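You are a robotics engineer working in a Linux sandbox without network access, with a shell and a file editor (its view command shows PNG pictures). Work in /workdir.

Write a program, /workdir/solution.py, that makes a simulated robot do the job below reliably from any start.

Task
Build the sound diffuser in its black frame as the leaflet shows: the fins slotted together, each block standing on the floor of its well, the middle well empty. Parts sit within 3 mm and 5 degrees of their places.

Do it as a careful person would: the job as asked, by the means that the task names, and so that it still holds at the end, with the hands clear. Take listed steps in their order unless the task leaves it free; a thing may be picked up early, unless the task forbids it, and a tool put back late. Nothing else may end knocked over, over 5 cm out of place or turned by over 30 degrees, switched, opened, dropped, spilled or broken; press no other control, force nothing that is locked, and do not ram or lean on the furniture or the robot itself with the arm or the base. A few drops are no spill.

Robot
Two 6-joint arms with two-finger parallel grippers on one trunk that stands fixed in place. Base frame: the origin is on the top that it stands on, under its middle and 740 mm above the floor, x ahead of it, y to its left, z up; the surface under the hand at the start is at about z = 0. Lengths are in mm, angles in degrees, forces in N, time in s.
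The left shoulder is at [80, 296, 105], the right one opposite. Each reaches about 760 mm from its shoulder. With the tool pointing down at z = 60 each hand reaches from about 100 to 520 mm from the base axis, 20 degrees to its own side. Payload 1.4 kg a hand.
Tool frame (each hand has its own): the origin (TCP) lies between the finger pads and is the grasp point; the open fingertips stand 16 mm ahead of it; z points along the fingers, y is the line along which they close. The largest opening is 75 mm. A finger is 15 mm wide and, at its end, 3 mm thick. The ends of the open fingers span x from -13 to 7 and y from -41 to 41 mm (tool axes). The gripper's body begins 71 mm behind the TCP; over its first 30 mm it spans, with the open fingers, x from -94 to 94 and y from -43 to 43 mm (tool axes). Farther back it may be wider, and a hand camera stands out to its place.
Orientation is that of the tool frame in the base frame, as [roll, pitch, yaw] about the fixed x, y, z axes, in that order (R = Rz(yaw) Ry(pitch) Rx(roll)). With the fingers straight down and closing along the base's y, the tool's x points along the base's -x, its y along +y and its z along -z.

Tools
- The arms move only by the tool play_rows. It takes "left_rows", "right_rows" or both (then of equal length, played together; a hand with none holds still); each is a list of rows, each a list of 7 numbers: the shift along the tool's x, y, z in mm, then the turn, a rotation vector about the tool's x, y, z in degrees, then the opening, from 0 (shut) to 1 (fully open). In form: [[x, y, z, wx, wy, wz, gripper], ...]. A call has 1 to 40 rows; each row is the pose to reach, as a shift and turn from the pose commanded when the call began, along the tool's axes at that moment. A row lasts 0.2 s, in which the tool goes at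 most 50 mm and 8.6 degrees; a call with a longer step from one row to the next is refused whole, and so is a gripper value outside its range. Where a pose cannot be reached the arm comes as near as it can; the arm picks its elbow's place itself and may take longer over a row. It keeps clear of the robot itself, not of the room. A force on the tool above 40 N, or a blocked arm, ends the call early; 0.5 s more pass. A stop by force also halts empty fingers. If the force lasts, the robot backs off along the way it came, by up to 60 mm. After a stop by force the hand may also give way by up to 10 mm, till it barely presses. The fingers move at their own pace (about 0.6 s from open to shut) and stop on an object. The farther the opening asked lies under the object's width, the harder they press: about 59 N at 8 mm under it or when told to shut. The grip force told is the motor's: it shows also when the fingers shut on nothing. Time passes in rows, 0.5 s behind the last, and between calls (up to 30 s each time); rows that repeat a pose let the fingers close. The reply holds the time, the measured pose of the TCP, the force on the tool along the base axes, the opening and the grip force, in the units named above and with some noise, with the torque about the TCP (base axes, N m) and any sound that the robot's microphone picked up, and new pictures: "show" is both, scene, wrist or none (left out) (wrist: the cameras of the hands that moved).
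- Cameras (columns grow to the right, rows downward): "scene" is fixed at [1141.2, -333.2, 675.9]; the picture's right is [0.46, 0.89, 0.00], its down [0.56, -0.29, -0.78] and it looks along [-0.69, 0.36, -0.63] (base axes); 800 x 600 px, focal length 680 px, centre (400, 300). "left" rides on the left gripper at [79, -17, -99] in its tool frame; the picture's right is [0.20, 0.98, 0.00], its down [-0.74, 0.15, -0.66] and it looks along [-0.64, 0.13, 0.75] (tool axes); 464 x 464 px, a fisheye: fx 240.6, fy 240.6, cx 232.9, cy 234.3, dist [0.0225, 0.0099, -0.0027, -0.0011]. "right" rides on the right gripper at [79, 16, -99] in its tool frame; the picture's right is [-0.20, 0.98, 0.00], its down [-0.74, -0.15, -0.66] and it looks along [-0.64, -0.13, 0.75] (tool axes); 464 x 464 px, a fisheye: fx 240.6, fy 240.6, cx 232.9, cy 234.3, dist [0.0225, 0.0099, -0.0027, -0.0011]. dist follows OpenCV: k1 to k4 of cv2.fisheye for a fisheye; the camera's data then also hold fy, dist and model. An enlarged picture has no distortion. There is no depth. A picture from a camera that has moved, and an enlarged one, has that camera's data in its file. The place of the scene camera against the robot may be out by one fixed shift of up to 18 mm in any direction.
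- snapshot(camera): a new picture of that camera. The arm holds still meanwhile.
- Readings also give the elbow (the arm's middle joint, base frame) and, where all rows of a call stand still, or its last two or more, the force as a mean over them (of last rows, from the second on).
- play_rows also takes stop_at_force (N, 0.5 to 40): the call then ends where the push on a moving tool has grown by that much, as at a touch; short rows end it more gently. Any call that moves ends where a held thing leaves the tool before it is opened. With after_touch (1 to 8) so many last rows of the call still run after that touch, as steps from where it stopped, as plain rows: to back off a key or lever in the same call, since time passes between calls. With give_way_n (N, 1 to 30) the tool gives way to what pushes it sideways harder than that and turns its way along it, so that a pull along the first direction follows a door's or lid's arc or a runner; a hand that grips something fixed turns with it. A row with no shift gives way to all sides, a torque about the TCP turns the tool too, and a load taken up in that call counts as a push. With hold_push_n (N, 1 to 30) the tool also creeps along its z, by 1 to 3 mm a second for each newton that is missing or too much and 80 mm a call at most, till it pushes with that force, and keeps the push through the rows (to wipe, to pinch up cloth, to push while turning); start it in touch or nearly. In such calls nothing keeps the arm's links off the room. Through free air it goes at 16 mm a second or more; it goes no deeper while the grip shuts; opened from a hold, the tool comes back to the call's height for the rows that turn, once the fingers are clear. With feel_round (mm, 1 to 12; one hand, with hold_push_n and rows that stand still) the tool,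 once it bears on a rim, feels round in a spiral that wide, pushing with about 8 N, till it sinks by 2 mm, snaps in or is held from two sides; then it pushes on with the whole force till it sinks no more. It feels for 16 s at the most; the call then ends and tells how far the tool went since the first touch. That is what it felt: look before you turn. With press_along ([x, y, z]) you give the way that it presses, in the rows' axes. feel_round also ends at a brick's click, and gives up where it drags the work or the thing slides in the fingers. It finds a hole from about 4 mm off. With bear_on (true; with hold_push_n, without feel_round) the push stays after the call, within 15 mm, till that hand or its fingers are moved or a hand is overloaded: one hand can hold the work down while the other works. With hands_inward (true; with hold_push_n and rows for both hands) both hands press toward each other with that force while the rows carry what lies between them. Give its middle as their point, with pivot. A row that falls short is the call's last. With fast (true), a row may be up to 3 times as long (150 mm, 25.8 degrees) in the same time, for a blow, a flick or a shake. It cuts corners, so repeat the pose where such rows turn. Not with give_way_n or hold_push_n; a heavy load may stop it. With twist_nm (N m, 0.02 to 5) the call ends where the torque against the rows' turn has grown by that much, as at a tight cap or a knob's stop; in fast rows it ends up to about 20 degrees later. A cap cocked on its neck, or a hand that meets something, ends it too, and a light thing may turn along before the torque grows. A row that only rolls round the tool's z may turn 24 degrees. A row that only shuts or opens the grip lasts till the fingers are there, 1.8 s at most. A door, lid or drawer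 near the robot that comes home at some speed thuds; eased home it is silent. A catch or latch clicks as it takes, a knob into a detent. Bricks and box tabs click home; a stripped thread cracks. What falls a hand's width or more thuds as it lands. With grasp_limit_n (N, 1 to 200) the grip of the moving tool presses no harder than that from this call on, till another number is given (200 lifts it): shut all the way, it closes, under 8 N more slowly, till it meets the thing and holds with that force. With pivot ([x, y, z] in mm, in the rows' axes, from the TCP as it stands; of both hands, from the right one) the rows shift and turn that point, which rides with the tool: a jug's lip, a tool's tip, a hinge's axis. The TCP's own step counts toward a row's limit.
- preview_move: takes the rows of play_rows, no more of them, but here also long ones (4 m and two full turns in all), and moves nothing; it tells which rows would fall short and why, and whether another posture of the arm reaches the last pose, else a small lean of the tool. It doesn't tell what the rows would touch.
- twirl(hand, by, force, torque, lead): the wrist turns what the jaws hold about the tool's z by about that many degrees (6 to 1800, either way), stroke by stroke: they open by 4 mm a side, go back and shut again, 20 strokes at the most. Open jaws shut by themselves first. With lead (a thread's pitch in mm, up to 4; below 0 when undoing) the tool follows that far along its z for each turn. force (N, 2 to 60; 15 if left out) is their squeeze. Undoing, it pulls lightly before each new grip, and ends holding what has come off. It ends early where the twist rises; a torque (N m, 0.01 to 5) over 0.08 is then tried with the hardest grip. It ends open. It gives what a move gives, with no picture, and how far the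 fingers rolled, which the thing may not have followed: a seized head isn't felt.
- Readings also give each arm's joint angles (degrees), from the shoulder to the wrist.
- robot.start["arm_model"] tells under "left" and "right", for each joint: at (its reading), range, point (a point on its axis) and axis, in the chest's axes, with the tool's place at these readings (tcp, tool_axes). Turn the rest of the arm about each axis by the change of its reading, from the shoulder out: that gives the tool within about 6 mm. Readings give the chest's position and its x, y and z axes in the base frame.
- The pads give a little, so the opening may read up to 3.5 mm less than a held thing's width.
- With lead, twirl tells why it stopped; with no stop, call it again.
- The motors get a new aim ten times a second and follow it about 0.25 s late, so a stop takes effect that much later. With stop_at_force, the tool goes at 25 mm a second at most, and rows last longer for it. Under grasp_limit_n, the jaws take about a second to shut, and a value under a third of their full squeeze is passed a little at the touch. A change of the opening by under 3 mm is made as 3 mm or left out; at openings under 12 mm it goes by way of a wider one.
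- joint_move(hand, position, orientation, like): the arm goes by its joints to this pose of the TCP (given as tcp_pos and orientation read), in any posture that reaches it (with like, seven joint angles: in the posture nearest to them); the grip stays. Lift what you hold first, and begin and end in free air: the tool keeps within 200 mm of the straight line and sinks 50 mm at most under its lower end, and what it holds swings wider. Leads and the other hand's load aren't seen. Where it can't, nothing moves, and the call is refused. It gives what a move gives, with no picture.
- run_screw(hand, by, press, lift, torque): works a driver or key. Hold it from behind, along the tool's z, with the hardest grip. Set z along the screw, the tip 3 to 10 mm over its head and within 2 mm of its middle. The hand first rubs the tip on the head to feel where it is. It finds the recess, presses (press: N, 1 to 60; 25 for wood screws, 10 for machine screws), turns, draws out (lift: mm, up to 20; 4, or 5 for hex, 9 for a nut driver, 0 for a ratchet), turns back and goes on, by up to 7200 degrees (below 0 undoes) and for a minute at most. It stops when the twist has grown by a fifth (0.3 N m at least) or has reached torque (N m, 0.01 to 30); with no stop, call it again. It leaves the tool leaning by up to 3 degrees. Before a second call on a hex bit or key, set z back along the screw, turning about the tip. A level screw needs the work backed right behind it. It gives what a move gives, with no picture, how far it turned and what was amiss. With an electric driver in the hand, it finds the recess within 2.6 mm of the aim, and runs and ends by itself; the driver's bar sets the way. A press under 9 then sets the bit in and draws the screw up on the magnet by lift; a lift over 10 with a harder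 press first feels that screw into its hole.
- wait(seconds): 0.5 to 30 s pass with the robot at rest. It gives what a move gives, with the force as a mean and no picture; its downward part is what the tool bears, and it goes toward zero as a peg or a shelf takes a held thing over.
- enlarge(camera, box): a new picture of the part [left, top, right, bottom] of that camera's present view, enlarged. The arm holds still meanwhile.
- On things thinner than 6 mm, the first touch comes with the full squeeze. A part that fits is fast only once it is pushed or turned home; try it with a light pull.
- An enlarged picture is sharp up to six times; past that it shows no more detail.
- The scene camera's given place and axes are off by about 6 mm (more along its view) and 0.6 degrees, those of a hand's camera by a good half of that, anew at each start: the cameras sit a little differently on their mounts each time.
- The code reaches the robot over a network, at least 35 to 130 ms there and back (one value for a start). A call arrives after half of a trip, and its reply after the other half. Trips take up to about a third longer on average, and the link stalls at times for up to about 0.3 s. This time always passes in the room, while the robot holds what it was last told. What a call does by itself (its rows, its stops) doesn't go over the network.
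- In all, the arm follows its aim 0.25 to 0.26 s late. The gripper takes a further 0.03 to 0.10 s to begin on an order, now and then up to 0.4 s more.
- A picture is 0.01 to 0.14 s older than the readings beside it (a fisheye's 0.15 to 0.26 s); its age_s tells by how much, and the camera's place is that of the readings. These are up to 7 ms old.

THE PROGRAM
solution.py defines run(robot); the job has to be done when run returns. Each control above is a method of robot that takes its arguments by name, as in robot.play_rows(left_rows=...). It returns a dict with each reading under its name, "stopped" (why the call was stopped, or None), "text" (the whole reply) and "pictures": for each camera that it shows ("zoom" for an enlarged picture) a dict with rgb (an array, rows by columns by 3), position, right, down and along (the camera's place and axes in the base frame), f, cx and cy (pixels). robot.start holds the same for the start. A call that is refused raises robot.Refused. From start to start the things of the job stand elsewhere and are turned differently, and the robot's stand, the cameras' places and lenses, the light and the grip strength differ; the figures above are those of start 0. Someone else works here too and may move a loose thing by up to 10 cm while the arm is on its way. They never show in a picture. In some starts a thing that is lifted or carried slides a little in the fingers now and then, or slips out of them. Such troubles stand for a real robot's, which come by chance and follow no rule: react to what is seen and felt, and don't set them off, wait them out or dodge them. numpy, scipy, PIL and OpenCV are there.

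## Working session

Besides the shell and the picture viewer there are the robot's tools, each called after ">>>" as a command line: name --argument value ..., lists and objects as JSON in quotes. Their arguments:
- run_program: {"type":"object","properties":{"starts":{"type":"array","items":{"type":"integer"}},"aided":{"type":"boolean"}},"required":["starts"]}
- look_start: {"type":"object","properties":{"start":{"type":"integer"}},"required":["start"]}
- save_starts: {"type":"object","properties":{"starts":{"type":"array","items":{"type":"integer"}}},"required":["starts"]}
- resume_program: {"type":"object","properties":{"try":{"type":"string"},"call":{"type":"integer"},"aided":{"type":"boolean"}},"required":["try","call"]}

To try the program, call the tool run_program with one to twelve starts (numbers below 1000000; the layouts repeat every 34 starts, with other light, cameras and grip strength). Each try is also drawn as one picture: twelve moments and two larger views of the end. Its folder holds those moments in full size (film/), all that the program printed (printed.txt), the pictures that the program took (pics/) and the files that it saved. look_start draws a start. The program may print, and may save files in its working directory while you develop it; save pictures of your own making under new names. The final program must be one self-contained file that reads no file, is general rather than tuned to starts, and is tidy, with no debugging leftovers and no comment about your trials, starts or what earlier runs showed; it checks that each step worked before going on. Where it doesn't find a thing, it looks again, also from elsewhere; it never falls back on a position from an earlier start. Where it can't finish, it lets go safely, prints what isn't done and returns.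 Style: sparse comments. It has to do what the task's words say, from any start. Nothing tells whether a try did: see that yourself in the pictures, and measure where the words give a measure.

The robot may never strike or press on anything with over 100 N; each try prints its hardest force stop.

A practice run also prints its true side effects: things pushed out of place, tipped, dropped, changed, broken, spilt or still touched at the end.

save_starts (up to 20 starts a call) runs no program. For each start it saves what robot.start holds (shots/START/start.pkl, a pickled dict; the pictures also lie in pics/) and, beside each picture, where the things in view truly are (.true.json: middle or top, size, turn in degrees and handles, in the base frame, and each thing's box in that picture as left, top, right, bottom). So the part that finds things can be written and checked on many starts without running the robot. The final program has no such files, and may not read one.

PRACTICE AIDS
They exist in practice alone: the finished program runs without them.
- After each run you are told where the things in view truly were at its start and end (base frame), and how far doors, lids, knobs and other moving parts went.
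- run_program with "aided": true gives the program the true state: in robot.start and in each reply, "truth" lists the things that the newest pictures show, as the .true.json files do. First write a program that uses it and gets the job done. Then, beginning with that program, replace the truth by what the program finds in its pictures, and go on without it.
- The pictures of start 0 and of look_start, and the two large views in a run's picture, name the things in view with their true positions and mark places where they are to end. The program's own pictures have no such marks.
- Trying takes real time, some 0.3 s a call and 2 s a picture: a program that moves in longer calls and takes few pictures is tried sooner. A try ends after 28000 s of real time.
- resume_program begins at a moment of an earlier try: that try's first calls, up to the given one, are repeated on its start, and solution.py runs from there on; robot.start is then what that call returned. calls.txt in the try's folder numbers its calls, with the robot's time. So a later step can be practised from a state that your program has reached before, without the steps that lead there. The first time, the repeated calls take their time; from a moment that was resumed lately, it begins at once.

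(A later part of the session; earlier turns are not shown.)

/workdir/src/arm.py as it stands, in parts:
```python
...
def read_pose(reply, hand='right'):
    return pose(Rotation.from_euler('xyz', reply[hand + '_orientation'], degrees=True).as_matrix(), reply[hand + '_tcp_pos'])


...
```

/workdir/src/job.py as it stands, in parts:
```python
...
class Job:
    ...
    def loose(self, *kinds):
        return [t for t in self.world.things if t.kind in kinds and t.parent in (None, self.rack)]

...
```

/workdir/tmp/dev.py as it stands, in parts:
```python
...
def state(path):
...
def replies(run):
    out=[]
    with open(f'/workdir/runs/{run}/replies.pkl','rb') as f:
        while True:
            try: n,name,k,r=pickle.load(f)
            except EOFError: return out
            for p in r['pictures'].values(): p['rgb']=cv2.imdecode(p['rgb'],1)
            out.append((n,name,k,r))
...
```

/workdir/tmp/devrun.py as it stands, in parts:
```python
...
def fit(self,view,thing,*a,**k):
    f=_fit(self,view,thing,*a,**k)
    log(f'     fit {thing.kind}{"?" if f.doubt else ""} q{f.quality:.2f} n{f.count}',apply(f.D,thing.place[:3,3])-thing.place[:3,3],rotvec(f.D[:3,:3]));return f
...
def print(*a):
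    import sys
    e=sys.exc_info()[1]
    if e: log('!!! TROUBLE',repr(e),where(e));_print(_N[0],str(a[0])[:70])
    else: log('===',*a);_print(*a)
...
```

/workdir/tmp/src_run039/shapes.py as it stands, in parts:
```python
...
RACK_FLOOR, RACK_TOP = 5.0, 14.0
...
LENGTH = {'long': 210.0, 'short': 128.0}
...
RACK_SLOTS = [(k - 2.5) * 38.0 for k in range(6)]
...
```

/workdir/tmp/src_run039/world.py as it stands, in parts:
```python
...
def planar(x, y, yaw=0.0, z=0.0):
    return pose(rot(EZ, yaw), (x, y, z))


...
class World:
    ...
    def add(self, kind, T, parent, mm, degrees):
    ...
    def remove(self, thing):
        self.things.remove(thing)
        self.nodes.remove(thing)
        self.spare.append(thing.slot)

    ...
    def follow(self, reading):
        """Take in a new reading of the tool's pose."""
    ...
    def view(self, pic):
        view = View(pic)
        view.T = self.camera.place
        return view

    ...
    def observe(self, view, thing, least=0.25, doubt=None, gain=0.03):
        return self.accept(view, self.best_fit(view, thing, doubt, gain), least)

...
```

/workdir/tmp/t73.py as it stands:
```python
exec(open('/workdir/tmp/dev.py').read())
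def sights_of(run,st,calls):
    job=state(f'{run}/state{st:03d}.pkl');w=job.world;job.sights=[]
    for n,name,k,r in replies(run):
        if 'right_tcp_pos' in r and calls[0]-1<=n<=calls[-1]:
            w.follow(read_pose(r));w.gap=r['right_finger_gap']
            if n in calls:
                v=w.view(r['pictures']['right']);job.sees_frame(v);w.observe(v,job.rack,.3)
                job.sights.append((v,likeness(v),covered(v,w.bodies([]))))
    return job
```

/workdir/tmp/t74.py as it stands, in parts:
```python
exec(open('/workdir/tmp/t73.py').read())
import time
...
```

View /workdir/tmp/a.jpg

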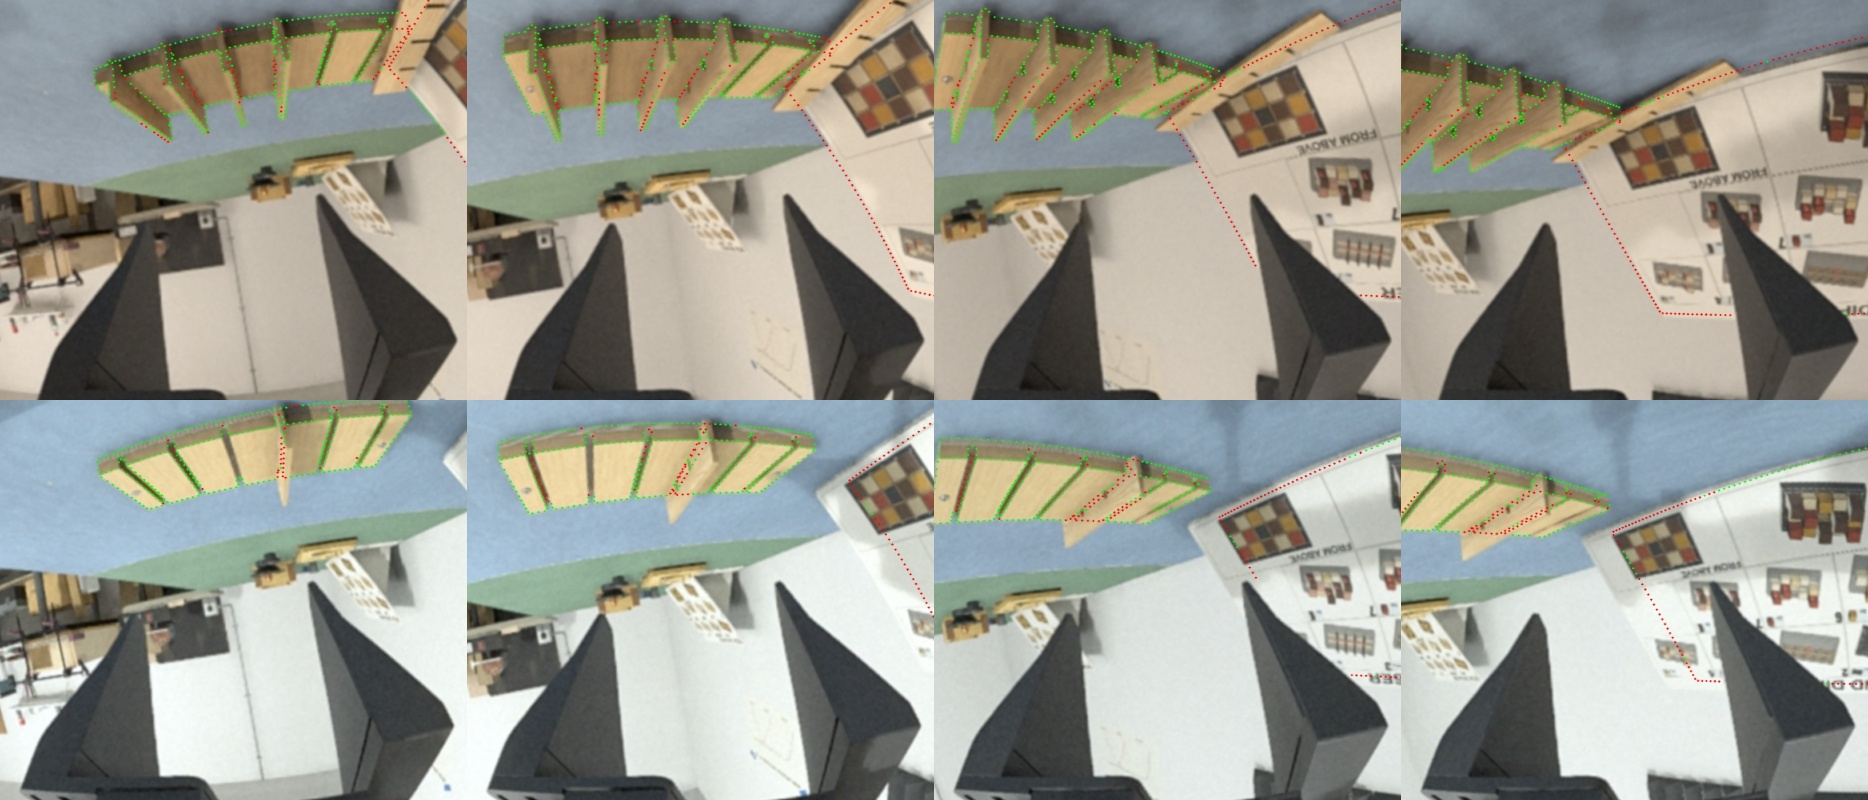

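```bash
cd /workdir && cat > tmp/t75.py <<'E'
exec(open('/workdir/tmp/t73.py').read())
import time
for run,st,calls,kind,drop in (('044_start7',227,(221,223,225,227),'short',None),('043_start149',95,(89,91,93,95),'long',None),('043_start149',95,(89,91,93,95),'short',0),('043_start149',95,(89,91,93,95),'short',2)):
    job=state(f'{run}/state{st:03d}.pkl');w=job.world
    if drop is not None: w.remove(sorted(job.loose('short'),key=lambda f:f.T[1,3])[drop])
    for n,name,k,r in replies(run):
        w.follow(read_pose(r));w.gap=r['right_finger_gap']
        if n in calls:
            v=w.view(r['pictures']['right']);w.observe(v,job.rack,.3);t=time.time()
            taken=[f.T[1,3] for f in job.loose(*LENGTH) if f.parent];out=[]
            for y in RACK_SLOTS:
                if any(abs(y-t)<10 for t in taken): continue
                fin=w.add(kind,np.eye(4),job.rack,0,0);q=[]
                for x in range(-90,21,10):
                    fin.T=planar(x,y,0,RACK_FLOOR);f=w.fit(v,fin,((4,.3,0),0));q.append((round(f.quality*100),x,round(f.D[0,3]),f.count))
                w.remove(fin);out.append(f'{y:.0f}:{max(q)}')
            print(run,kind,drop,n,*out,round(time.time()-t,1))
E
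python tmp/t75.py
```

```text
044_start7 short None 221 -95:(19, -20, 0, 63) -57:(14, 0, 2, 42) -19:(24, 20, -3, 29) 19:(46, 0, 1, 47) 57:(11, 20, -1, 43) 95:(15, -60, 4, 72) 1.0
044_start7 short None 223 -95:(19, -30, 0, 64) -57:(24, 20, -3, 31) -19:(13, 20, 1, 43) 19:(49, 10, -8, 45) 57:(18, -20, 2, 71) 95:(9, 10, 4, 48) 1.2
044_start7 short None 225 -95:(17, -70, -3, 84) -57:(10, -20, 0, 60) -19:(13, -10, 1, 70) 19:(54, 10, -7, 52) 57:(24, -30, 3, 57) 95:(8, 0, 1, 41) 1.2
044_start7 short None 227 -95:(12, 0, 3, 56) -57:(12, -30, 3, 70) -19:(13, -30, 2, 74) 19:(59, 10, -8, 46) 57:(27, 0, -4, 42) 95:(10, 0, 2, 40) 1.2
043_start149 long None 89 57:(6, 20, -5, 55) 95:(18, -90, 0, 102) 0.4
043_start149 long None 91 57:(15, 20, -4, 91) 95:(16, -80, -2, 134) 0.4
043_start149 long None 93 57:(14, -90, -4, 151) 95:(14, -30, -8, 89) 0.4
043_start149 long None 95 57:(14, 20, -1, 73) 95:(15, -20, -6, 82) 0.4
043_start149 short 0 89 -95:(54, 10, -10, 47) 57:(10, 20, 0, 43) 95:(18, -70, 4, 88) 0.5
043_start149 short 0 91 -95:(54, -10, 9, 55) 57:(19, -20, 0, 68) 95:(16, -70, -1, 107) 0.5
043_start149 short 0 93 -95:(53, 0, -1, 59) 57:(16, -40, 1, 66) 95:(16, -40, 7, 53) 0.5
043_start149 short 0 95 -95:(55, 0, -1, 60) 57:(18, -20, 6, 41) 95:(20, -30, -2, 47) 0.6
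043_start149 short 2 89 -19:(53, 0, -2, 29) 57:(10, 20, 0, 43) 95:(18, -70, 3, 90) 0.5
043_start149 short 2 91 -19:(46, -10, 8, 46) 57:(18, -20, 0, 69) 95:(17, -70, -2, 107) 0.6
043_start149 short 2 93 -19:(46, 10, -10, 62) 57:(15, -10, 2, 44) 95:(16, -70, 2, 64) 0.7
043_start149 short 2 95 -19:(47, 0, 0, 75) 57:(20, -10, 0, 40) 95:(20, -30, -2, 47) 0.7
```

```bash
cd /workdir && wc -l src/*.py && cat build.sh
```

```text
  201 src/arm.py
   80 src/find.py
  680 src/job.py
   88 src/kin.py
   86 src/shapes.py
   55 src/space.py
  229 src/view.py
  230 src/world.py
 1649 total
#!/bin/bash
cd /workdir; rm -f solution.py
for f in kin shapes view world find space arm job; do [ $f != kin ] && printf '\n\n' >> solution.py; cat src/$f.py >> solution.py; done
cat /dev/null "$@" >> solution.py; python -m py_compile solution.py
```

```bash
cd /workdir && sed -n 1,420p src/job.py
```

```text
PATTERN = [['padauk', 'maple', 'walnut', 'bamboo', 'padauk'],
           ['bamboo', 'walnut', None, 'padauk', 'maple'],
           ['walnut', 'maple', 'bamboo', 'maple', 'walnut']]
SEATS = ([('long', planar(0, y * PITCH, 0, FLOOR)) for y in (0.5, -0.5)] +
         [('short', planar(x * PITCH, 0, 90, FLOOR)) for x in (1.5, 0.5, -0.5, -1.5)] +
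         [(kind, planar((c - 2) * PITCH, (1 - r) * PITCH, 0, FLOOR))
          for kind in HEIGHT for c in range(4, -1, -1) for r in range(3) if PATTERN[r][c] == kind])
LOOKOUTS = [pose(tool_axes(heading, tilt) @ rot(EX, swing), p) for p, heading, tilt, swing in (
    ((330, -190, 270), -65, -20, -28), ((305, -38, 325), -57, -21, -28), ((520, -90, 250), -60, -15, -42),
    ((440, -300, 300), -90, -10, -40), ((240, 20, 250), -30, -25, -20))]
PARTS = [*LENGTH, *HEIGHT]
TABLE = (50, 820, -410, 300)
# Seen from the rack: where the frame is out of the hand's way, and where a fin is stood for a new grip.
ASIDE, STAND = planar(-280, -200, -12), planar(-275, -325, -8)
GRIP_DEPTH = {'maple': 13.0, 'bamboo': 15.0, 'padauk': 15.0, 'walnut': 22.0}
NUDGED = 8, 8
QUARTERS = [planar(0, 0, 90 * k) for k in range(4)]
NOTHING = np.zeros((0, 4))


def choose(options):
    for option in options:
        return option
    raise Trouble('a place is out of reach')


def upright(T, z=0.0):
    return planar(*T[:2, 3], yaw_of(T), z)


def raised(T, z):
    return moved(T, (0, 0, z))


def radius_of(T):
    return math.dist(T[:2, 3], SHOULDER[:2])


def bearing(point):
    return math.degrees(math.atan2(point[1] - SHOULDER[1], point[0] - SHOULDER[0]))


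def vantage(point, turn, distance):
    """A pose of the hand at which its camera sees that point past the fingers."""
    R = tool_axes(bearing(point) + turn, np.interp(math.dist(point[:2], SHOULDER[:2]), (500, 700), (25, 55)))
    return within_reach(pose(R, point - R @ (*CAMERA[:2], distance)))


def lying(kind):
    """The pose of a block that lies along x, its middle over the origin."""
    return pose(rot(EY, 90), (-HEIGHT[kind] / 2, 0, BLOCK / 2))


def hold(tilt, x, low):
    """A grip in a thing's own frame: the fingertips stand at x and reach down to the height low."""
    R = tool_axes(0, tilt)
    tips = np.array([(-5, 0, 16), (6, 0, 16)]) @ R.T
    return pose(R, (x - (R @ (-1, 0, 10))[0], 0, low - tips[:, 2].min()))


def middle_hold(tilt):
    """A grip on a fin that keeps the fingers inside its middle well."""
    return hold(tilt, (tilt - 19) / 7, FIN_HEIGHT - 14)


def block_hold(kind, tilt):
    return hold(tilt, 0, HEIGHT[kind] - GRIP_DEPTH[kind])


class Job:
    def __init__(self, robot):
        start = robot.start
        reading, pic = read_pose(start), start['pictures']['right']
        self.world = World(reading, inv(reading) @ View(pic).T)
        self.world.observe(self.world.view(pic), self.world.hand)
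        self.arm = Arm(robot, self.world)
        self.frame = self.rack = self.home = None
        self.sights = []

    def loose(self, *kinds):
        return [t for t in self.world.things if t.kind in kinds and t.parent in (None, self.rack)]

    def seated(self, *kinds):
        return [t for t in self.world.things if t.kind in kinds and t.parent and t.parent is self.frame]

    def others(self, *things):
        return [t for t in self.world.things if not any(t.rides_on(thing) for thing in things)]

    def missing(self, kind):
        return sum(k == kind for k, _ in SEATS) - sum(t.kind == kind for t in self.world.things)

    def empty_seats(self):
        return [(kind, seat) for kind, seat in SEATS if all(apart(t.T, seat)[0] > 15 for t in self.seated(kind))]

    # Looking

    def try_out(self, view, kind, guesses, least, doubt, parent=None):
        """Add a thing to the world at the guess that the picture bears out best, if it does."""
        if guesses:
            thing = self.world.add(kind, guesses[0], parent, 0, 0)
            if self.world.seek(view, thing, guesses, least, doubt):
                return thing
            self.world.remove(thing)

    def find_frame(self, view, like, hidden):
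        if self.frame and self.sees_frame(view):
            return True
        facing = yaw_of(self.frame.T) if self.frame else 0
        guesses = [T @ planar(0, 0, 180 * round((facing - yaw_of(T)) / 180))
                   for _, T in spot(view, like['black'], hidden, (*FRAME_SIZE, RIM), 9, (250, 750, -400, 200))[:4]]
        if guesses and self.frame:
            return self.world.seek(view, self.frame, guesses, 0.4, (20, 5))
        if guesses:
            self.frame = self.try_out(view, 'frame', guesses, 0.4, (20, 5))
        return bool(guesses and self.frame)

    def find_rack(self, view, like, hidden):
        for _, T in spot(view, like['fin'], hidden, (110, 215, 30), 9, (600, 900, -300, 200))[:1]:
            self.rack = self.world.add('rack', T @ planar(0, 0, -180 * round(yaw_of(T) / 180)), None, 0, 0)
            for y in RACK_SLOTS:
                self.world.add('short', planar(0, y, 0, RACK_FLOOR), self.rack, (1, 0.3, 0), 0)
            self.world.seek(view, self.rack, [self.rack.T], 0.2, (10, 5))

    def sort_fins(self, view):
        """Tell the long fins in the rack from the short ones by their overhang."""
        like = likeness(view)['fin']
        overhang = [(x, 0, z) for x in (-95, -88, -81, -74) for z in (12, 20, 28)]
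        for fin in sorted(self.loose(*LENGTH), key=lambda f: -lookup(view, like, apply(f.place, overhang)).mean())[:2]:
            fin.kind = 'long'
        self.world.observe(view, self.rack)

    def find_blocks(self, view, like, hidden, kind):
        height = HEIGHT[kind]
        spots = spot(view, like[kind], hidden, (BLOCK, BLOCK, height), 3.5, TABLE)
        if self.home is not None:
            spots += [(score, T @ lying(kind)) for score, T in spot(view, like[kind], hidden, (height, BLOCK, BLOCK), 3.5, TABLE)]
        spots.sort(key=lambda s: -s[0])
        middle = np.array([(0, 0, height / 2, 0)])
        while self.missing(kind):
            guesses = [T for score, T in spots if score > 0.52 and room([T], middle, self.world.things, False) > 12]
            if not (guesses and self.try_out(view, kind, guesses[:10], 0.47, (5, 8))):
                break

    def find_fin(self, view, kind):
        """Look for a missing fin along the rack's empty grooves and where fins are stood."""
        taken = [fin.T[1, 3] for fin in self.loose(*LENGTH) if fin.parent]
        grooves = [planar(x, y, 0, RACK_FLOOR) for y in RACK_SLOTS for x in range(-90, 21, 10) if all(abs(y - t) > 10 for t in taken)]
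        if not self.try_out(view, kind, grooves, 0.35, ((4, 0.3, 0), 0), self.rack):
            self.try_out(view, kind, [self.rack.place @ STAND], 0.5, NUDGED)

    def sight(self):
        """Take a picture and keep it, with the likeness of its colours and with what the hand hides."""
        arm, view = self.arm, self.arm.look()
        if not arm.load:
            self.world.observe(view, self.world.hand)
        self.sights.append((view, likeness(view), covered(view, self.world.bodies([arm.load] if arm.load else []))))
        return self.sights[-1]

    def survey(self):
        """Look over the table from three places, or from more if need be, and find the loose things anew."""
        arm, world = self.arm, self.world
        arm.lift(max(200 - arm.place[2, 3], 20))
        arm.anchor()
        stale, frame_seen, self.sights = self.loose(*HEIGHT), False, []
        for k, goal in enumerate(LOOKOUTS):
            if k > 2 and frame_seen and not any(map(self.missing, PARTS)):
                break
            if room([goal], arm.outline(), self.others(world.hand)) < 15:
                continue
            arm.travel(goal)
            while stale:
                world.remove(stale.pop())
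            view, like, hidden = self.sight()
            frame_seen |= self.find_frame(view, like, hidden)
            if self.rack:
                world.observe(view, self.rack, 0.3)
            for block in self.loose(*HEIGHT):
                fit = world.fit(view, block)
                if not world.accept(view, fit, 0.3) and fit.count > 30:
                    world.remove(block)
            if not self.rack:
                self.find_rack(view, like, hidden)
            if not self.loose('leaflet'):
                score, T = spot_leaflet(view, like['paper'])
                if score > 0.55:
                    world.add('leaflet', T, None, 0, 0)
            for kind in filter(self.missing, HEIGHT):
                self.find_blocks(view, like, hidden, kind)
            if k >= 2 and self.rack:
                if self.missing('short') < 0:
                    self.sort_fins(view)
                for kind in filter(self.missing, LENGTH):
                    self.find_fin(view, kind)
        if not (frame_seen and self.rack):
            raise Trouble('the frame or the rack is not to be seen')
        if self.home is None:
            self.home = self.frame.place

    def find_stray(self, kind):
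        """Look closely for a missing part. It may be in its seat or, if it is a block, lie anyhow on other things."""
        arm, world = self.arm, self.world
        for turn in (-40, 40):
            arm.travel(vantage(apply(self.frame.place, (0, 0, 60)), turn, 170))
            view = self.sight()[0]
            self.check_frame(view)
        if self.try_out(view, kind, [seat for k, seat in self.empty_seats() if k == kind], 0.55, None, self.frame) or kind in LENGTH:
            return None
        known = world.bodies([t for t in world.things if t.kind == kind])[:-1]
        score, T = spot_tumbled([(view, np.where(hidden | covered(view, known), np.float32(0.4), like[kind]))
                                 for view, like, hidden in self.sights], (BLOCK, BLOCK, HEIGHT[kind]), TABLE)
        block = None
        for turn in (30, -30) if score > 0.25 else ():
            arm.travel(vantage(apply(T, (0, 0, HEIGHT[kind] / 2)), turn, 120))
            view = arm.look()
            self.sees_frame(view)
            if block:
                world.observe(view, block, 0.35)
            else:
                block = self.try_out(view, kind, [T], 0.4, ((4, 4, 4), 6))
        return block

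    def sees_frame(self, view):
        self.world.loosen(self.frame, (0.4, 0.4, 0), (0, 0, 0.2))
        fit = self.world.best_fit(view, self.frame, NUDGED)
        jumped = fit.doubt and apart(fit.D @ self.frame.place, self.frame.place)[0] > 12
        return not jumped and self.world.accept(view, fit, 0.34)

    def check_frame(self, view):
        if not self.sees_frame(view):
            raise Trouble('the frame is not where it was')

    def check_part(self, view, part, least, doubt=None):
        if not self.world.observe(view, part, least, doubt):
            self.world.remove(part)
            raise Trouble(f'a {part.kind} part is not where it was')

    def check_held(self, view, thing, slide=8):
        across = np.rint(np.abs(thing.T[1, :3]))
        if not self.world.observe(view, thing, 0.25, ((5, 5, slide) * (1 - across), 8 * across), 0.12):
            raise Trouble(f'a {thing.kind} part is not seen in the fingers')

    def watch(self, thing, slide=0):
        """See anew how the held part stands to the frame. How far it has slid down shows only while its foot is free."""
        view = self.arm.look()
        self.check_frame(view)
        self.check_held(view, thing, slide)

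    def height_over(self, thing, seat):
        """How far the higher end of a part stands above its seat."""
        half = LENGTH.get(thing.kind, 0) / 2
        return apply(inv(self.frame.place @ seat) @ thing.place, [(-half, 0, 0), (half, 0, 0)])[:, 2].max()

    # Holding

    def shut_on(self, width):
        if not -2.5 < self.arm.grip(0) - width < 4:
            raise Trouble('the fingers missed')

    def attach(self, thing):
        """Note that the fingers have squared and centred a thing between them."""
        T = inv(self.arm.place) @ thing.place
        k = np.abs(T[1, :3]).argmax()
        T = turned(T, np.cross(T[:3, k] * np.sign(T[1, k]), EY), math.degrees(1), (0, 0, 10))
        T = moved(T, (0, -T[1, 3], 0))
        self.world.put(thing, T, self.world.hand, 1.5 - 1.1 * np.eye(3)[k], 0.7)

    def carry(self, thing, T):
        """The pose of the hand at which the held thing stands at T."""
        return T @ inv(thing.T)

    def set_down(self, thing, T, opening, squeeze=FULL_SQUEEZE):
        arm = self.arm
        goal = self.carry(thing, T)
        arm.line(raised(goal, 15), raised(goal, -2), mm=5, learn=0, squeeze=squeeze)
        high = (arm.place - goal)[2, 3]
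        if high > 17:
            arm.lift(30)
            raise Trouble('something is in the way')
        if high > 6:
            arm.line(raised(arm.place, -2), learn=0, squeeze=squeeze)
        self.world.leave(thing, moved(T, (thing.place - T)[:3, 3] * (1, 1, 0)), *level_sigmas(T, 1.5, 1.5))
        arm.grip(opening)

    # Blocks

    def block_grips(self, block, poses, gap, wanted, *without):
        """For each tilt, the cost and the turn of the best grip with which a block goes through these poses."""
        flips = np.eye(4), pose(rot(EX, 180), (0, 0, HEIGHT[block.kind]))
        others, best = self.others(block, *without), {}
        for tilt, flip, quarter in itertools.product(range(0, 135, 5), flips, QUARTERS):
            way = [T @ flip @ quarter @ block_hold(block.kind, tilt) for T in poses]
            T, top = way[-1], (poses[-1] @ flip)[2, 2]
            if top > -0.5 and abs(T[2, 1]) < 0.5 and T[2, 2] < -0.3 and easy(way):
                clear = room(rise(T, T[2, 3] + 110, 22), hand_points(gap), others)
                q, stretch = joints(T)
                cost = abs(q[5]) / 8 + abs(q[4] - 90) / 3 + 5 * max(wanted - clear, 0) + max(30 - stretch, 0) / 2
                if clear > 0 and cost < best.get(tilt, (math.inf,))[0]:
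                    best[tilt] = cost, flip @ quarter
        return best

    def pick_grips(self, block, *without):
        return self.block_grips(block, [raised(block.place, 30), block.place], 56, 8, *without)

    def take_block(self, block, picks, places):
        """Lift a block with the best grip that also serves where it goes, and name its sides as they will stand there."""
        arm = self.arm
        tilt = min(picks.keys() & places.keys(), key=lambda t: picks[t][0] + places[t][0] + abs(t - 10) / 2)
        grip = picks[tilt][1] @ block_hold(block.kind, tilt)
        arm.opening = 58
        arm.travel(within_reach(raised(block.place @ grip, 40)))
        self.check_part(arm.look(), block, 0.45, NUDGED)
        goal = block.place @ grip
        arm.line(moved(goal, 22 * (EZ - goal[2, 1] * goal[:3, 1])), goal, mm=8)
        self.shut_on(BLOCK)
        block.T = block.T @ picks[tilt][1] @ inv(places[tilt][1])
        self.attach(block)
        arm.lift(25)

    def free_spots(self, block, cloud, laid):
        """Places for a block on the table, outside that cloud, the roomiest first."""
        others, body = self.others(block), balls(shell(block.kind))
        spots = [planar(x, y, bearing((x, y))) @ laid
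                 for x in range(150, 700, 15) for y in np.arange((self.rack.place @ STAND)[1, 3], 150, 15)]

        def merit(T):
            free = min(room([T], body, others, False), room([np.eye(4)], cloud, [Thing(block.kind, T)], False) + 20)
            return min(free, 45) - abs(radius_of(T) - 300) / 40

        return sorted((T for T in spots if 200 < radius_of(T) < 570), key=merit, reverse=True)[:60:4]

    def put_block(self, block, T):
        self.arm.travel(self.carry(block, raised(T, 25)), 24)
        self.check_held(self.arm.look(), block)
        self.set_down(block, T, 52)
        self.arm.lift(35)

    def set_aside(self, block, cloud=NOTHING):
        """Stand a block at a free place. One that lies and can't be stood up at once is laid where it can."""
        picks = self.pick_grips(block)
        for laid in (np.eye(4), QUARTERS[1] @ lying(block.kind)) if picks else ():
            for T in self.free_spots(block, cloud, laid):
                places = self.block_grips(block, [raised(T, 25), T], 52, 6)
                if picks.keys() & places.keys():
                    self.take_block(block, picks, places)
                    self.put_block(block, T)
                    return True
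        return False

    def way_in(self, seat):
        """Poses of a block, seen from its seat: leaning, it dips into the well, slides against the fins there and is righted."""
        def beside(d):
            return max([HEIGHT[t.kind] for t in self.seated(*HEIGHT) if math.dist(t.T[:3, 3], seat[:3, 3] + PITCH * d) < 15] + [44])

        inner = np.r_[np.abs(seat[:2, 3]) < (1.5 * PITCH, 0.5 * PITCH), False]
        side = np.where(inner, [1 if beside(e) < beside(-e) else -1 for e in (EX, EY, EZ)], -np.sign(seat[:3, 3])) * (1, 1, 0)
        hover = max(map(beside, (EX, -EX, EY, -EY))) + 12
        steps = ((0, -4, hover, 0), (0, -4, 42, 7), (-3.5, -4, 38, 7), (-3.5, -4, 27, 7), (5.5, 5, 27, 7), (4, 4, 22, 1.5),
                 (1, 1, 12, 0), (0, 0, -8, 0))
        return [moved(turned(np.eye(4), np.cross(EZ, side * inner), lean, side * BLOCK / 2), side * np.where(inner, a, b) + z * EZ)
                for a, b, z, lean in steps]

    def seat_block(self, block, seat):
        arm, way = self.arm, self.way_in(seat)

        def at(step, shift=(0, 0, 0)):
            return self.carry(block, self.frame.place @ seat @ moved(step, shift))

        arm.travel(within_reach(raised(at(way[0]), 15)), 28)
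        for shift, yaw in (((0, 0, 0), 0), ((1.5, 1.5, -2), 1.5), ((-1.5, -1.5, -2), -1.5)):
            self.watch(block, 8)
            arm.line(at(way[0], (0, 0, -6)), at(way[1]), mm=6, learn=0)
            self.watch(block)
            arm.line(*(at(planar(0, 0, yaw) @ step, shift) for step in way[2:]), mm=2.5, learn=0)
            self.watch(block)
            if self.height_over(block, seat) < 6:
                return self.release(block, seat, 46)
            arm.line(raised(arm.place, 15), at(way[0]), mm=8)
        raise Trouble(f'a {block.kind} block does not go in')

    def release(self, part, seat, opening):
        """Let go of a part in its seat. If it is then seen to stand high, press it down once more."""
        arm, grip = self.arm, self.arm.place
        for again in range(3):
            if again:
                arm.line(raised(grip, 15), grip, mm=8)
                arm.grip(0)
                arm.line(raised(grip, -12), mm=3, learn=0)
            arm.line(arm.place, learn=0)
            arm.grip(opening)
            self.world.put(part, seat, self.frame, 0.3, 0.3)
            arm.lift(40)
            view = arm.look()
            self.check_frame(view)
            self.check_part(view, part, 0.2, ((0, 0, 4), (0, 2, 0)))
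            if self.height_over(part, seat) < 3:
                return self.world.put(part, seat, self.frame, 0.3, 0.3)
        self.world.remove(part)
        raise Trouble(f'a {part.kind} part stays above its seat')

    def fill_well(self, kind, seat):
        for _ in range(4):
            blocks = sorted(self.loose(kind), key=lambda b: radius_of(b.place))
            way = [self.frame.place @ seat @ step for step in self.way_in(seat)[:-1] + [np.eye(4)]]
            places = self.block_grips(blocks[0], way, 44, 3)
            for block in blocks:
                picks = self.pick_grips(block)
                if picks.keys() & places.keys():
                    self.take_block(block, picks, places)
                    return self.seat_block(block, seat)
            if self.frame_astray() and self.pick_grips(blocks[0]):
                self.move_frame(self.rack.place @ ASIDE)
            else:
                self.dig_out(blocks[0])
        raise Trouble(f'no grip brings a {kind} block into its well')

    def dig_out(self, block):
        """Set a block aside, after moving the neighbours or the frame that keep the fingers from it."""
        body = swept([block.place], balls(shell(block.kind)))

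        def gap(thing):
```

```bash
cd /workdir && sed -n 420,680p src/job.py
```

```text
        def gap(thing):
            return room([np.eye(4)], body, [thing], False)

        for _ in range(4):
            if self.set_aside(block):
                return
            near = sorted((other for other in self.loose(*HEIGHT) if other is not block and gap(other) < 70), key=gap)
            if self.pick_grips(block, *near):
                any(self.set_aside(other, body + (0, 0, 0, 70)) for other in near)
            elif body[:, 2].min() < 8 and self.pick_grips(block, self.frame, *near):
                goals = [self.frame.place @ turn @ planar(50, 0) @ inv(turn) for turn in QUARTERS]
                self.move_frame(max(goals, key=lambda T: gap(Thing('frame', T))), block)
        raise Trouble(f'a {block.kind} block is out of reach')

    # The frame

    def frame_astray(self):
        mm, degrees = apart(self.frame.place, self.rack.place @ ASIDE)
        return mm > 22 or degrees > 7

    def handles(self):
        """Grips on the frame's wall or on a part in it, with what they hold and its width."""
        for tilt in range(10, 56, 5):
            yield planar(0, 6 - FRAME_SIZE[1] / 2) @ hold(tilt, 0, FLOOR + 5), self.frame, 12
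            for fin in self.seated('long'):
                yield fin.T @ middle_hold(tilt), fin, 4
            for block, quarter in itertools.product(self.seated(*HEIGHT), QUARTERS):
                yield block.T @ quarter @ block_hold(block.kind, tilt), block, BLOCK

    def clear(self, cloud):
        """Move the blocks that stand in this cloud of balls."""
        cloud = cloud[cloud[:, 2] - cloud[:, 3] < HEIGHT['walnut'] + 15]
        for block in self.loose(*HEIGHT):
            if room([np.eye(4)], cloud, [block], False) < 8 and not self.set_aside(block, cloud):
                raise Trouble(f'a {block.kind} block is in the way')

    def move_frame(self, goal, *stuck):
        arm, frame = self.arm, self.frame
        way = [frame.place] + between(frame.place, goal, 25, 6)
        grip, width = choose((grip, width) for grip, part, width in self.handles()
                             if easy([raised(T @ grip, z) for T in (frame.place, goal) for z in (0, 40)])
                             and room([frame.place @ grip], hand_points(width + 14), [t for t in self.seated(*SHAPES) if t is not part]) > 3
                             and room([T @ grip for T in way], hand_points(width + 18), stuck) > 8)
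        self.clear(np.vstack([self.fin_space(), swept(way[1:], balls(shell('frame'))), swept([T @ grip for T in way], hand_points(width))]))
        arm.opening = width + 18
        arm.travel(raised(frame.place @ grip, 40))
        self.check_frame(arm.look())
        arm.line(raised(frame.place @ grip, 20), frame.place @ grip, mm=8)
        self.shut_on(width)
        held, shift = inv(arm.place) @ frame.place, (goal - frame.place)[:3, 3]
        arm.line(moved(goal, 9 * shift / np.linalg.norm(shift) - EZ) @ inv(held), mm=8, learn=0)
        self.world.leave(frame, upright(arm.place @ held), (4, 4, 0), (0, 0, 4))
        arm.grip(width + 14)
        arm.lift(60)
        self.check_frame(arm.look())

    def push_home(self):
        """Push the finished diffuser toward its first place, with both fingertips on its wall."""
        arm, frame = self.arm, self.frame
        push = planar(0, -FRAME_SIZE[1] / 2 - 6, 90) @ hold(52, 0, 15)
        turn = np.clip(yaw_of(inv(frame.place) @ self.home), -10, 10)
        goal = planar(*self.home[:2, 3], yaw_of(frame.place) + turn) @ push
        arm.opening = OPEN
        arm.travel(raised(frame.place @ planar(0, -25) @ push, 25))
        self.check_frame(arm.look())
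        arm.line(frame.place @ planar(0, -12) @ push, frame.place @ push, goal, mm=8, learn=0)
        arm.line(moved(goal, 0.8 * (goal - arm.place)[:3, 3] * (1, 1, 0)), mm=8, learn=0)
        self.world.leave(frame, upright(arm.place @ inv(push)), (6, 6, 0), (0, 0, 5))
        arm.line(raised(frame.place @ planar(0, -30) @ push, 30), learn=0)
        self.check_frame(arm.look())

    # Fins

    def fin_way(self, fin):
        """Poses of the hand that take a fin out of the rack. The farther it is, the less of its corner is pinched, and the more askew."""
        pinches = [(20, 0), (17, 0), (14, 0), (14, 2), (14, 4)] + [(12 - skew / 6, skew) for skew in range(4, 27, 2)]
        for (depth, skew), tilt in itertools.product(pinches, np.arange(52, 61, 0.5)):
            corner = fin.place @ planar(depth - LENGTH[fin.kind] / 2, 0, 0, FIN_HEIGHT - 2.5 - 0.6 * depth)
            # With this roll the fingertip's edge lies flat on the fin.
            R = rot(EX, skew / math.tan(math.radians(tilt)) + min(skew, 2)) @ tool_axes(skew, tilt)
            first, square = (corner @ pose(S, -16 * S[:, 2]) for S in (R, tool_axes(0, tilt + skew / 6)))
            if apply(first, CAMERA)[2] > 20.5 and easy([first], 7 - skew / 5):
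                out = choose(T for T in (moved(square, (-back, 0, 14)) for back in range(8, 110, 3)) if easy([T], 12))
                return [first, moved(first, (-0.5 * skew, 0, 2)), out, moved(out, (-20, 0, 45))]
        raise Trouble('a fin is out of reach')

    def stand_space(self, kind, stand):
        poses = [stand @ hold(54, x - LENGTH[kind] / 2, 13) for x in (5, 35, 65)]
        return np.vstack([swept(poses, hand_points(24)), swept([stand], balls(shell(kind)) + (0, 0, 0, 20))])

    def fin_space(self):
        """Balls that fill the room which the hand needs till all fins are out of the rack."""
        clouds = [NOTHING]
        for fin in self.loose(*LENGTH):
            if fin.parent:
                poses = [moved(T, (-back, 0, 0)) for T in self.fin_way(fin)[:3] for back in (0, 22)]
                clouds += [swept(poses, hand_points(24)), self.stand_space(fin.kind, self.rack.place @ STAND)]
        return np.vstack(clouds)

    def draw_fin(self, fin):
        arm, world = self.arm, self.world
        arm.opening = 24
        arm.travel(moved(self.fin_way(fin)[0], (-22, 0, 22)))
        view = arm.look()
        world.observe(view, self.rack)
        world.observe(view, fin)
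        first, *out = self.fin_way(fin)
        arm.line(moved(first, (-11, 0, 5)), mm=4, learn=0)
        arm.creep(first)
        arm.grip(0)
        self.attach(fin)
        if world.gap < 1.5:
            raise Trouble('the fingers missed a fin')
        arm.line(*out, mm=5, learn=0)

    def stand_fin(self, fin, stand):
        """Set a fin down on its edge, far end first where the camera would else touch the table. A light grip lets it level itself."""
        low = max(23 - apply(self.carry(fin, stand), CAMERA)[2], 0)
        pitch = math.degrees(low / (LENGTH[fin.kind] + 110))
        self.set_down(fin, stand @ turned(np.eye(4), EY, pitch, (LENGTH[fin.kind] / 2, 0, 0)), 13, 12)
        fin.T = upright(fin.T)

    def grip_middle(self, fin, seat):
        """Take a fin that stands on the table by its middle."""
        arm, world = self.arm, self.world
        grip = choose(g for g in map(middle_hold, range(10, 54, 2))
                      if easy([raised(T @ g, z) for T in (fin.place, self.frame.place @ seat) for z in (0, 55)], 7))
        if arm.opening != 13:
            arm.opening = 30
            arm.travel(within_reach(raised(fin.place @ grip, 35)))
            self.check_part(arm.look(), fin, 0.35, NUDGED)
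        for _ in range(3):
            arm.line(moved(fin.place @ grip, (-15, 0, -4 if arm.opening == 13 else 16)), fin.place @ grip, mm=6)
            self.shut_on(4)
            self.attach(fin)
            view = arm.look()
            self.check_frame(view)
            if not world.seek(view, fin, [fin.T @ planar(x, 0) for x in range(-15, 16, 3)], 0.3, ((1, 0, 0), 0)):
                raise Trouble('a fin is not seen in the fingers')
            if abs((inv(fin.T) - grip)[0, 3]) < 4:
                return arm.lift(30)
            arm.grip(13)
            world.leave(fin, upright(fin.place), (1, 1, 0), (0, 0, 1))
        raise Trouble('the fingers miss the middle of a fin')

    def seat_fin(self, fin, seat):
        """Dip the near end into its groove, draw it against the groove's back, level the fin and push it down."""
        arm = self.arm
        lean, clear, dip, entry, back, side = (3, 28, 12, 2, 2, 0) if fin.kind == 'long' else (6, 45, 19, -0.3, 1, 0.7)
        aim = side * EY

        def at(x, z, pitch=lean):
            return self.carry(fin, self.frame.place @ seat @ pose(rot(EY, -pitch), aim + (x, 0, z)))

        arm.travel(within_reach(at(entry, clear + 10)), 10)
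        for _ in range(3):
            self.watch(fin, 8)
            arm.line(at(entry, clear), at(back, dip), mm=4, learn=0)
            self.watch(fin)
            miss = apply(inv(self.frame.place @ seat), fin.place[:3, 3]) - back * EX
            arm.line(at(-5, dip), at(-5, 9, 0), at(-4, 1, 0), at(-1, -9, 0), mm=2.5, learn=0)
            self.watch(fin)
            if self.height_over(fin, seat) < 4:
                return self.release(fin, seat, 16)
            aim = aim - np.clip(miss, -2, 2) * (1, 1, 0)
            arm.line(raised(arm.place, 20), within_reach(at(entry, clear + 10)), mm=8)
        raise Trouble('a fin does not go in')

    def fill_grooves(self, kind, seat):
        if self.frame_astray():
            self.move_frame(self.rack.place @ ASIDE)
        self.clear(self.fin_space())
        fin = min(self.loose(kind), key=lambda f: (f.parent is not None, f.place[1, 3]))
        if fin.parent:
            self.draw_fin(fin)
            self.arm.travel(self.carry(fin, raised(self.rack.place @ STAND, 35)), 24)
            self.check_frame(self.arm.look())
            self.stand_fin(fin, self.rack.place @ STAND)
        self.grip_middle(fin, seat)
        self.seat_fin(fin, seat)

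    # The whole job

    def put_down(self, thing):
        """Leave the held thing at a free place on the table."""
        arm, others = self.arm, self.others(thing)
        if thing.kind in LENGTH:
            drag = [Thing('frame', T) for T in between(self.frame.place, self.rack.place @ ASIDE, 25, 6)]
            stands = [self.rack.place @ moved(STAND, (x, y, 0)) for x in (0, -40, 40) for y in range(0, 320, 20)]
            stand = max((T for T in stands if easy([self.carry(thing, T)])),
                        key=lambda T: min(room([np.eye(4)], self.stand_space(thing.kind, T), others + drag, False), 5))
            arm.travel(self.carry(thing, raised(stand, 35)), 24)
            self.stand_fin(thing, stand)
            arm.grip(24)
            return arm.lift(45)
        turns = [flip @ quarter for flip in (np.eye(4), pose(rot(EX, 180), (0, 0, HEIGHT[thing.kind]))) for quarter in QUARTERS]
        places = (T @ turn for laid in (np.eye(4), lying(thing.kind)) for T in self.free_spots(thing, NOTHING, laid) for turn in turns)
        self.put_block(thing, choose(T for T in places if easy([self.carry(thing, raised(T, z)) for z in (0, 25)])
                                     and room([self.carry(thing, T)], hand_points(52), others) > 3))

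    def recover(self):
        arm = self.arm
        if arm.load and arm.grip(0) < 1.5:
            self.world.remove(arm.load)
        if not arm.load:
            arm.grip(min(max(self.world.gap + 12, 24), OPEN))
        self.survey()
        if arm.load:
            self.put_down(arm.load)

    def work(self):
        for kind in filter(self.missing, PARTS):
            block = self.find_stray(kind)
            if block:
                self.dig_out(block)
        for kind, seat in self.empty_seats():
            if not self.loose(kind):
                raise Trouble(f'no {kind} part is to be seen')
            (self.fill_grooves if kind in LENGTH else self.fill_well)(kind, seat)
        for _ in range(3):
            if (inv(self.frame.place) @ self.home)[1, 3] > 20:
                self.push_home()
        self.arm.travel(LOOKOUTS[0])

    def let_go(self):
        """Leave whatever is held, at a free place or else on what lies below it, and raise the hand."""
        arm = self.arm
        with contextlib.suppress(Trouble, ValueError):
            if arm.load:
                self.put_down(arm.load)
        with contextlib.suppress(Trouble):
            if arm.load:
                drop = swept([arm.place], arm.outline())[:, 2].min()
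                arm.line(raised(arm.place, -drop), mm=4, learn=0, stop_at_force=15)
        with contextlib.suppress(Trouble):
            arm.grip(min(self.world.gap + 12, OPEN))
            arm.lift(max(200 - arm.place[2, 3], 20))

    def finish(self, step):
        """Work on through setbacks, looking anew after each, till all is done or one part has failed too often."""
        setbacks = collections.Counter()
        while max(setbacks.values(), default=0) < 8:
            try:
                step()
                return self.work()
            except (Trouble, ValueError) as trouble:
                print(f'Setback: {trouble}')
                setbacks[len(self.empty_seats())] += 1
                step = self.recover
        self.let_go()


def run(robot):
    job = Job(robot)
    park_left(robot)
    job.finish(job.survey)
    left = collections.Counter(kind for kind, _ in job.empty_seats())
    if left:
        print('Not done. Parts still to be placed:', ', '.join(f'{n} {kind}' for kind, n in left.items()))
    else:
        print('The diffuser is built.')
```

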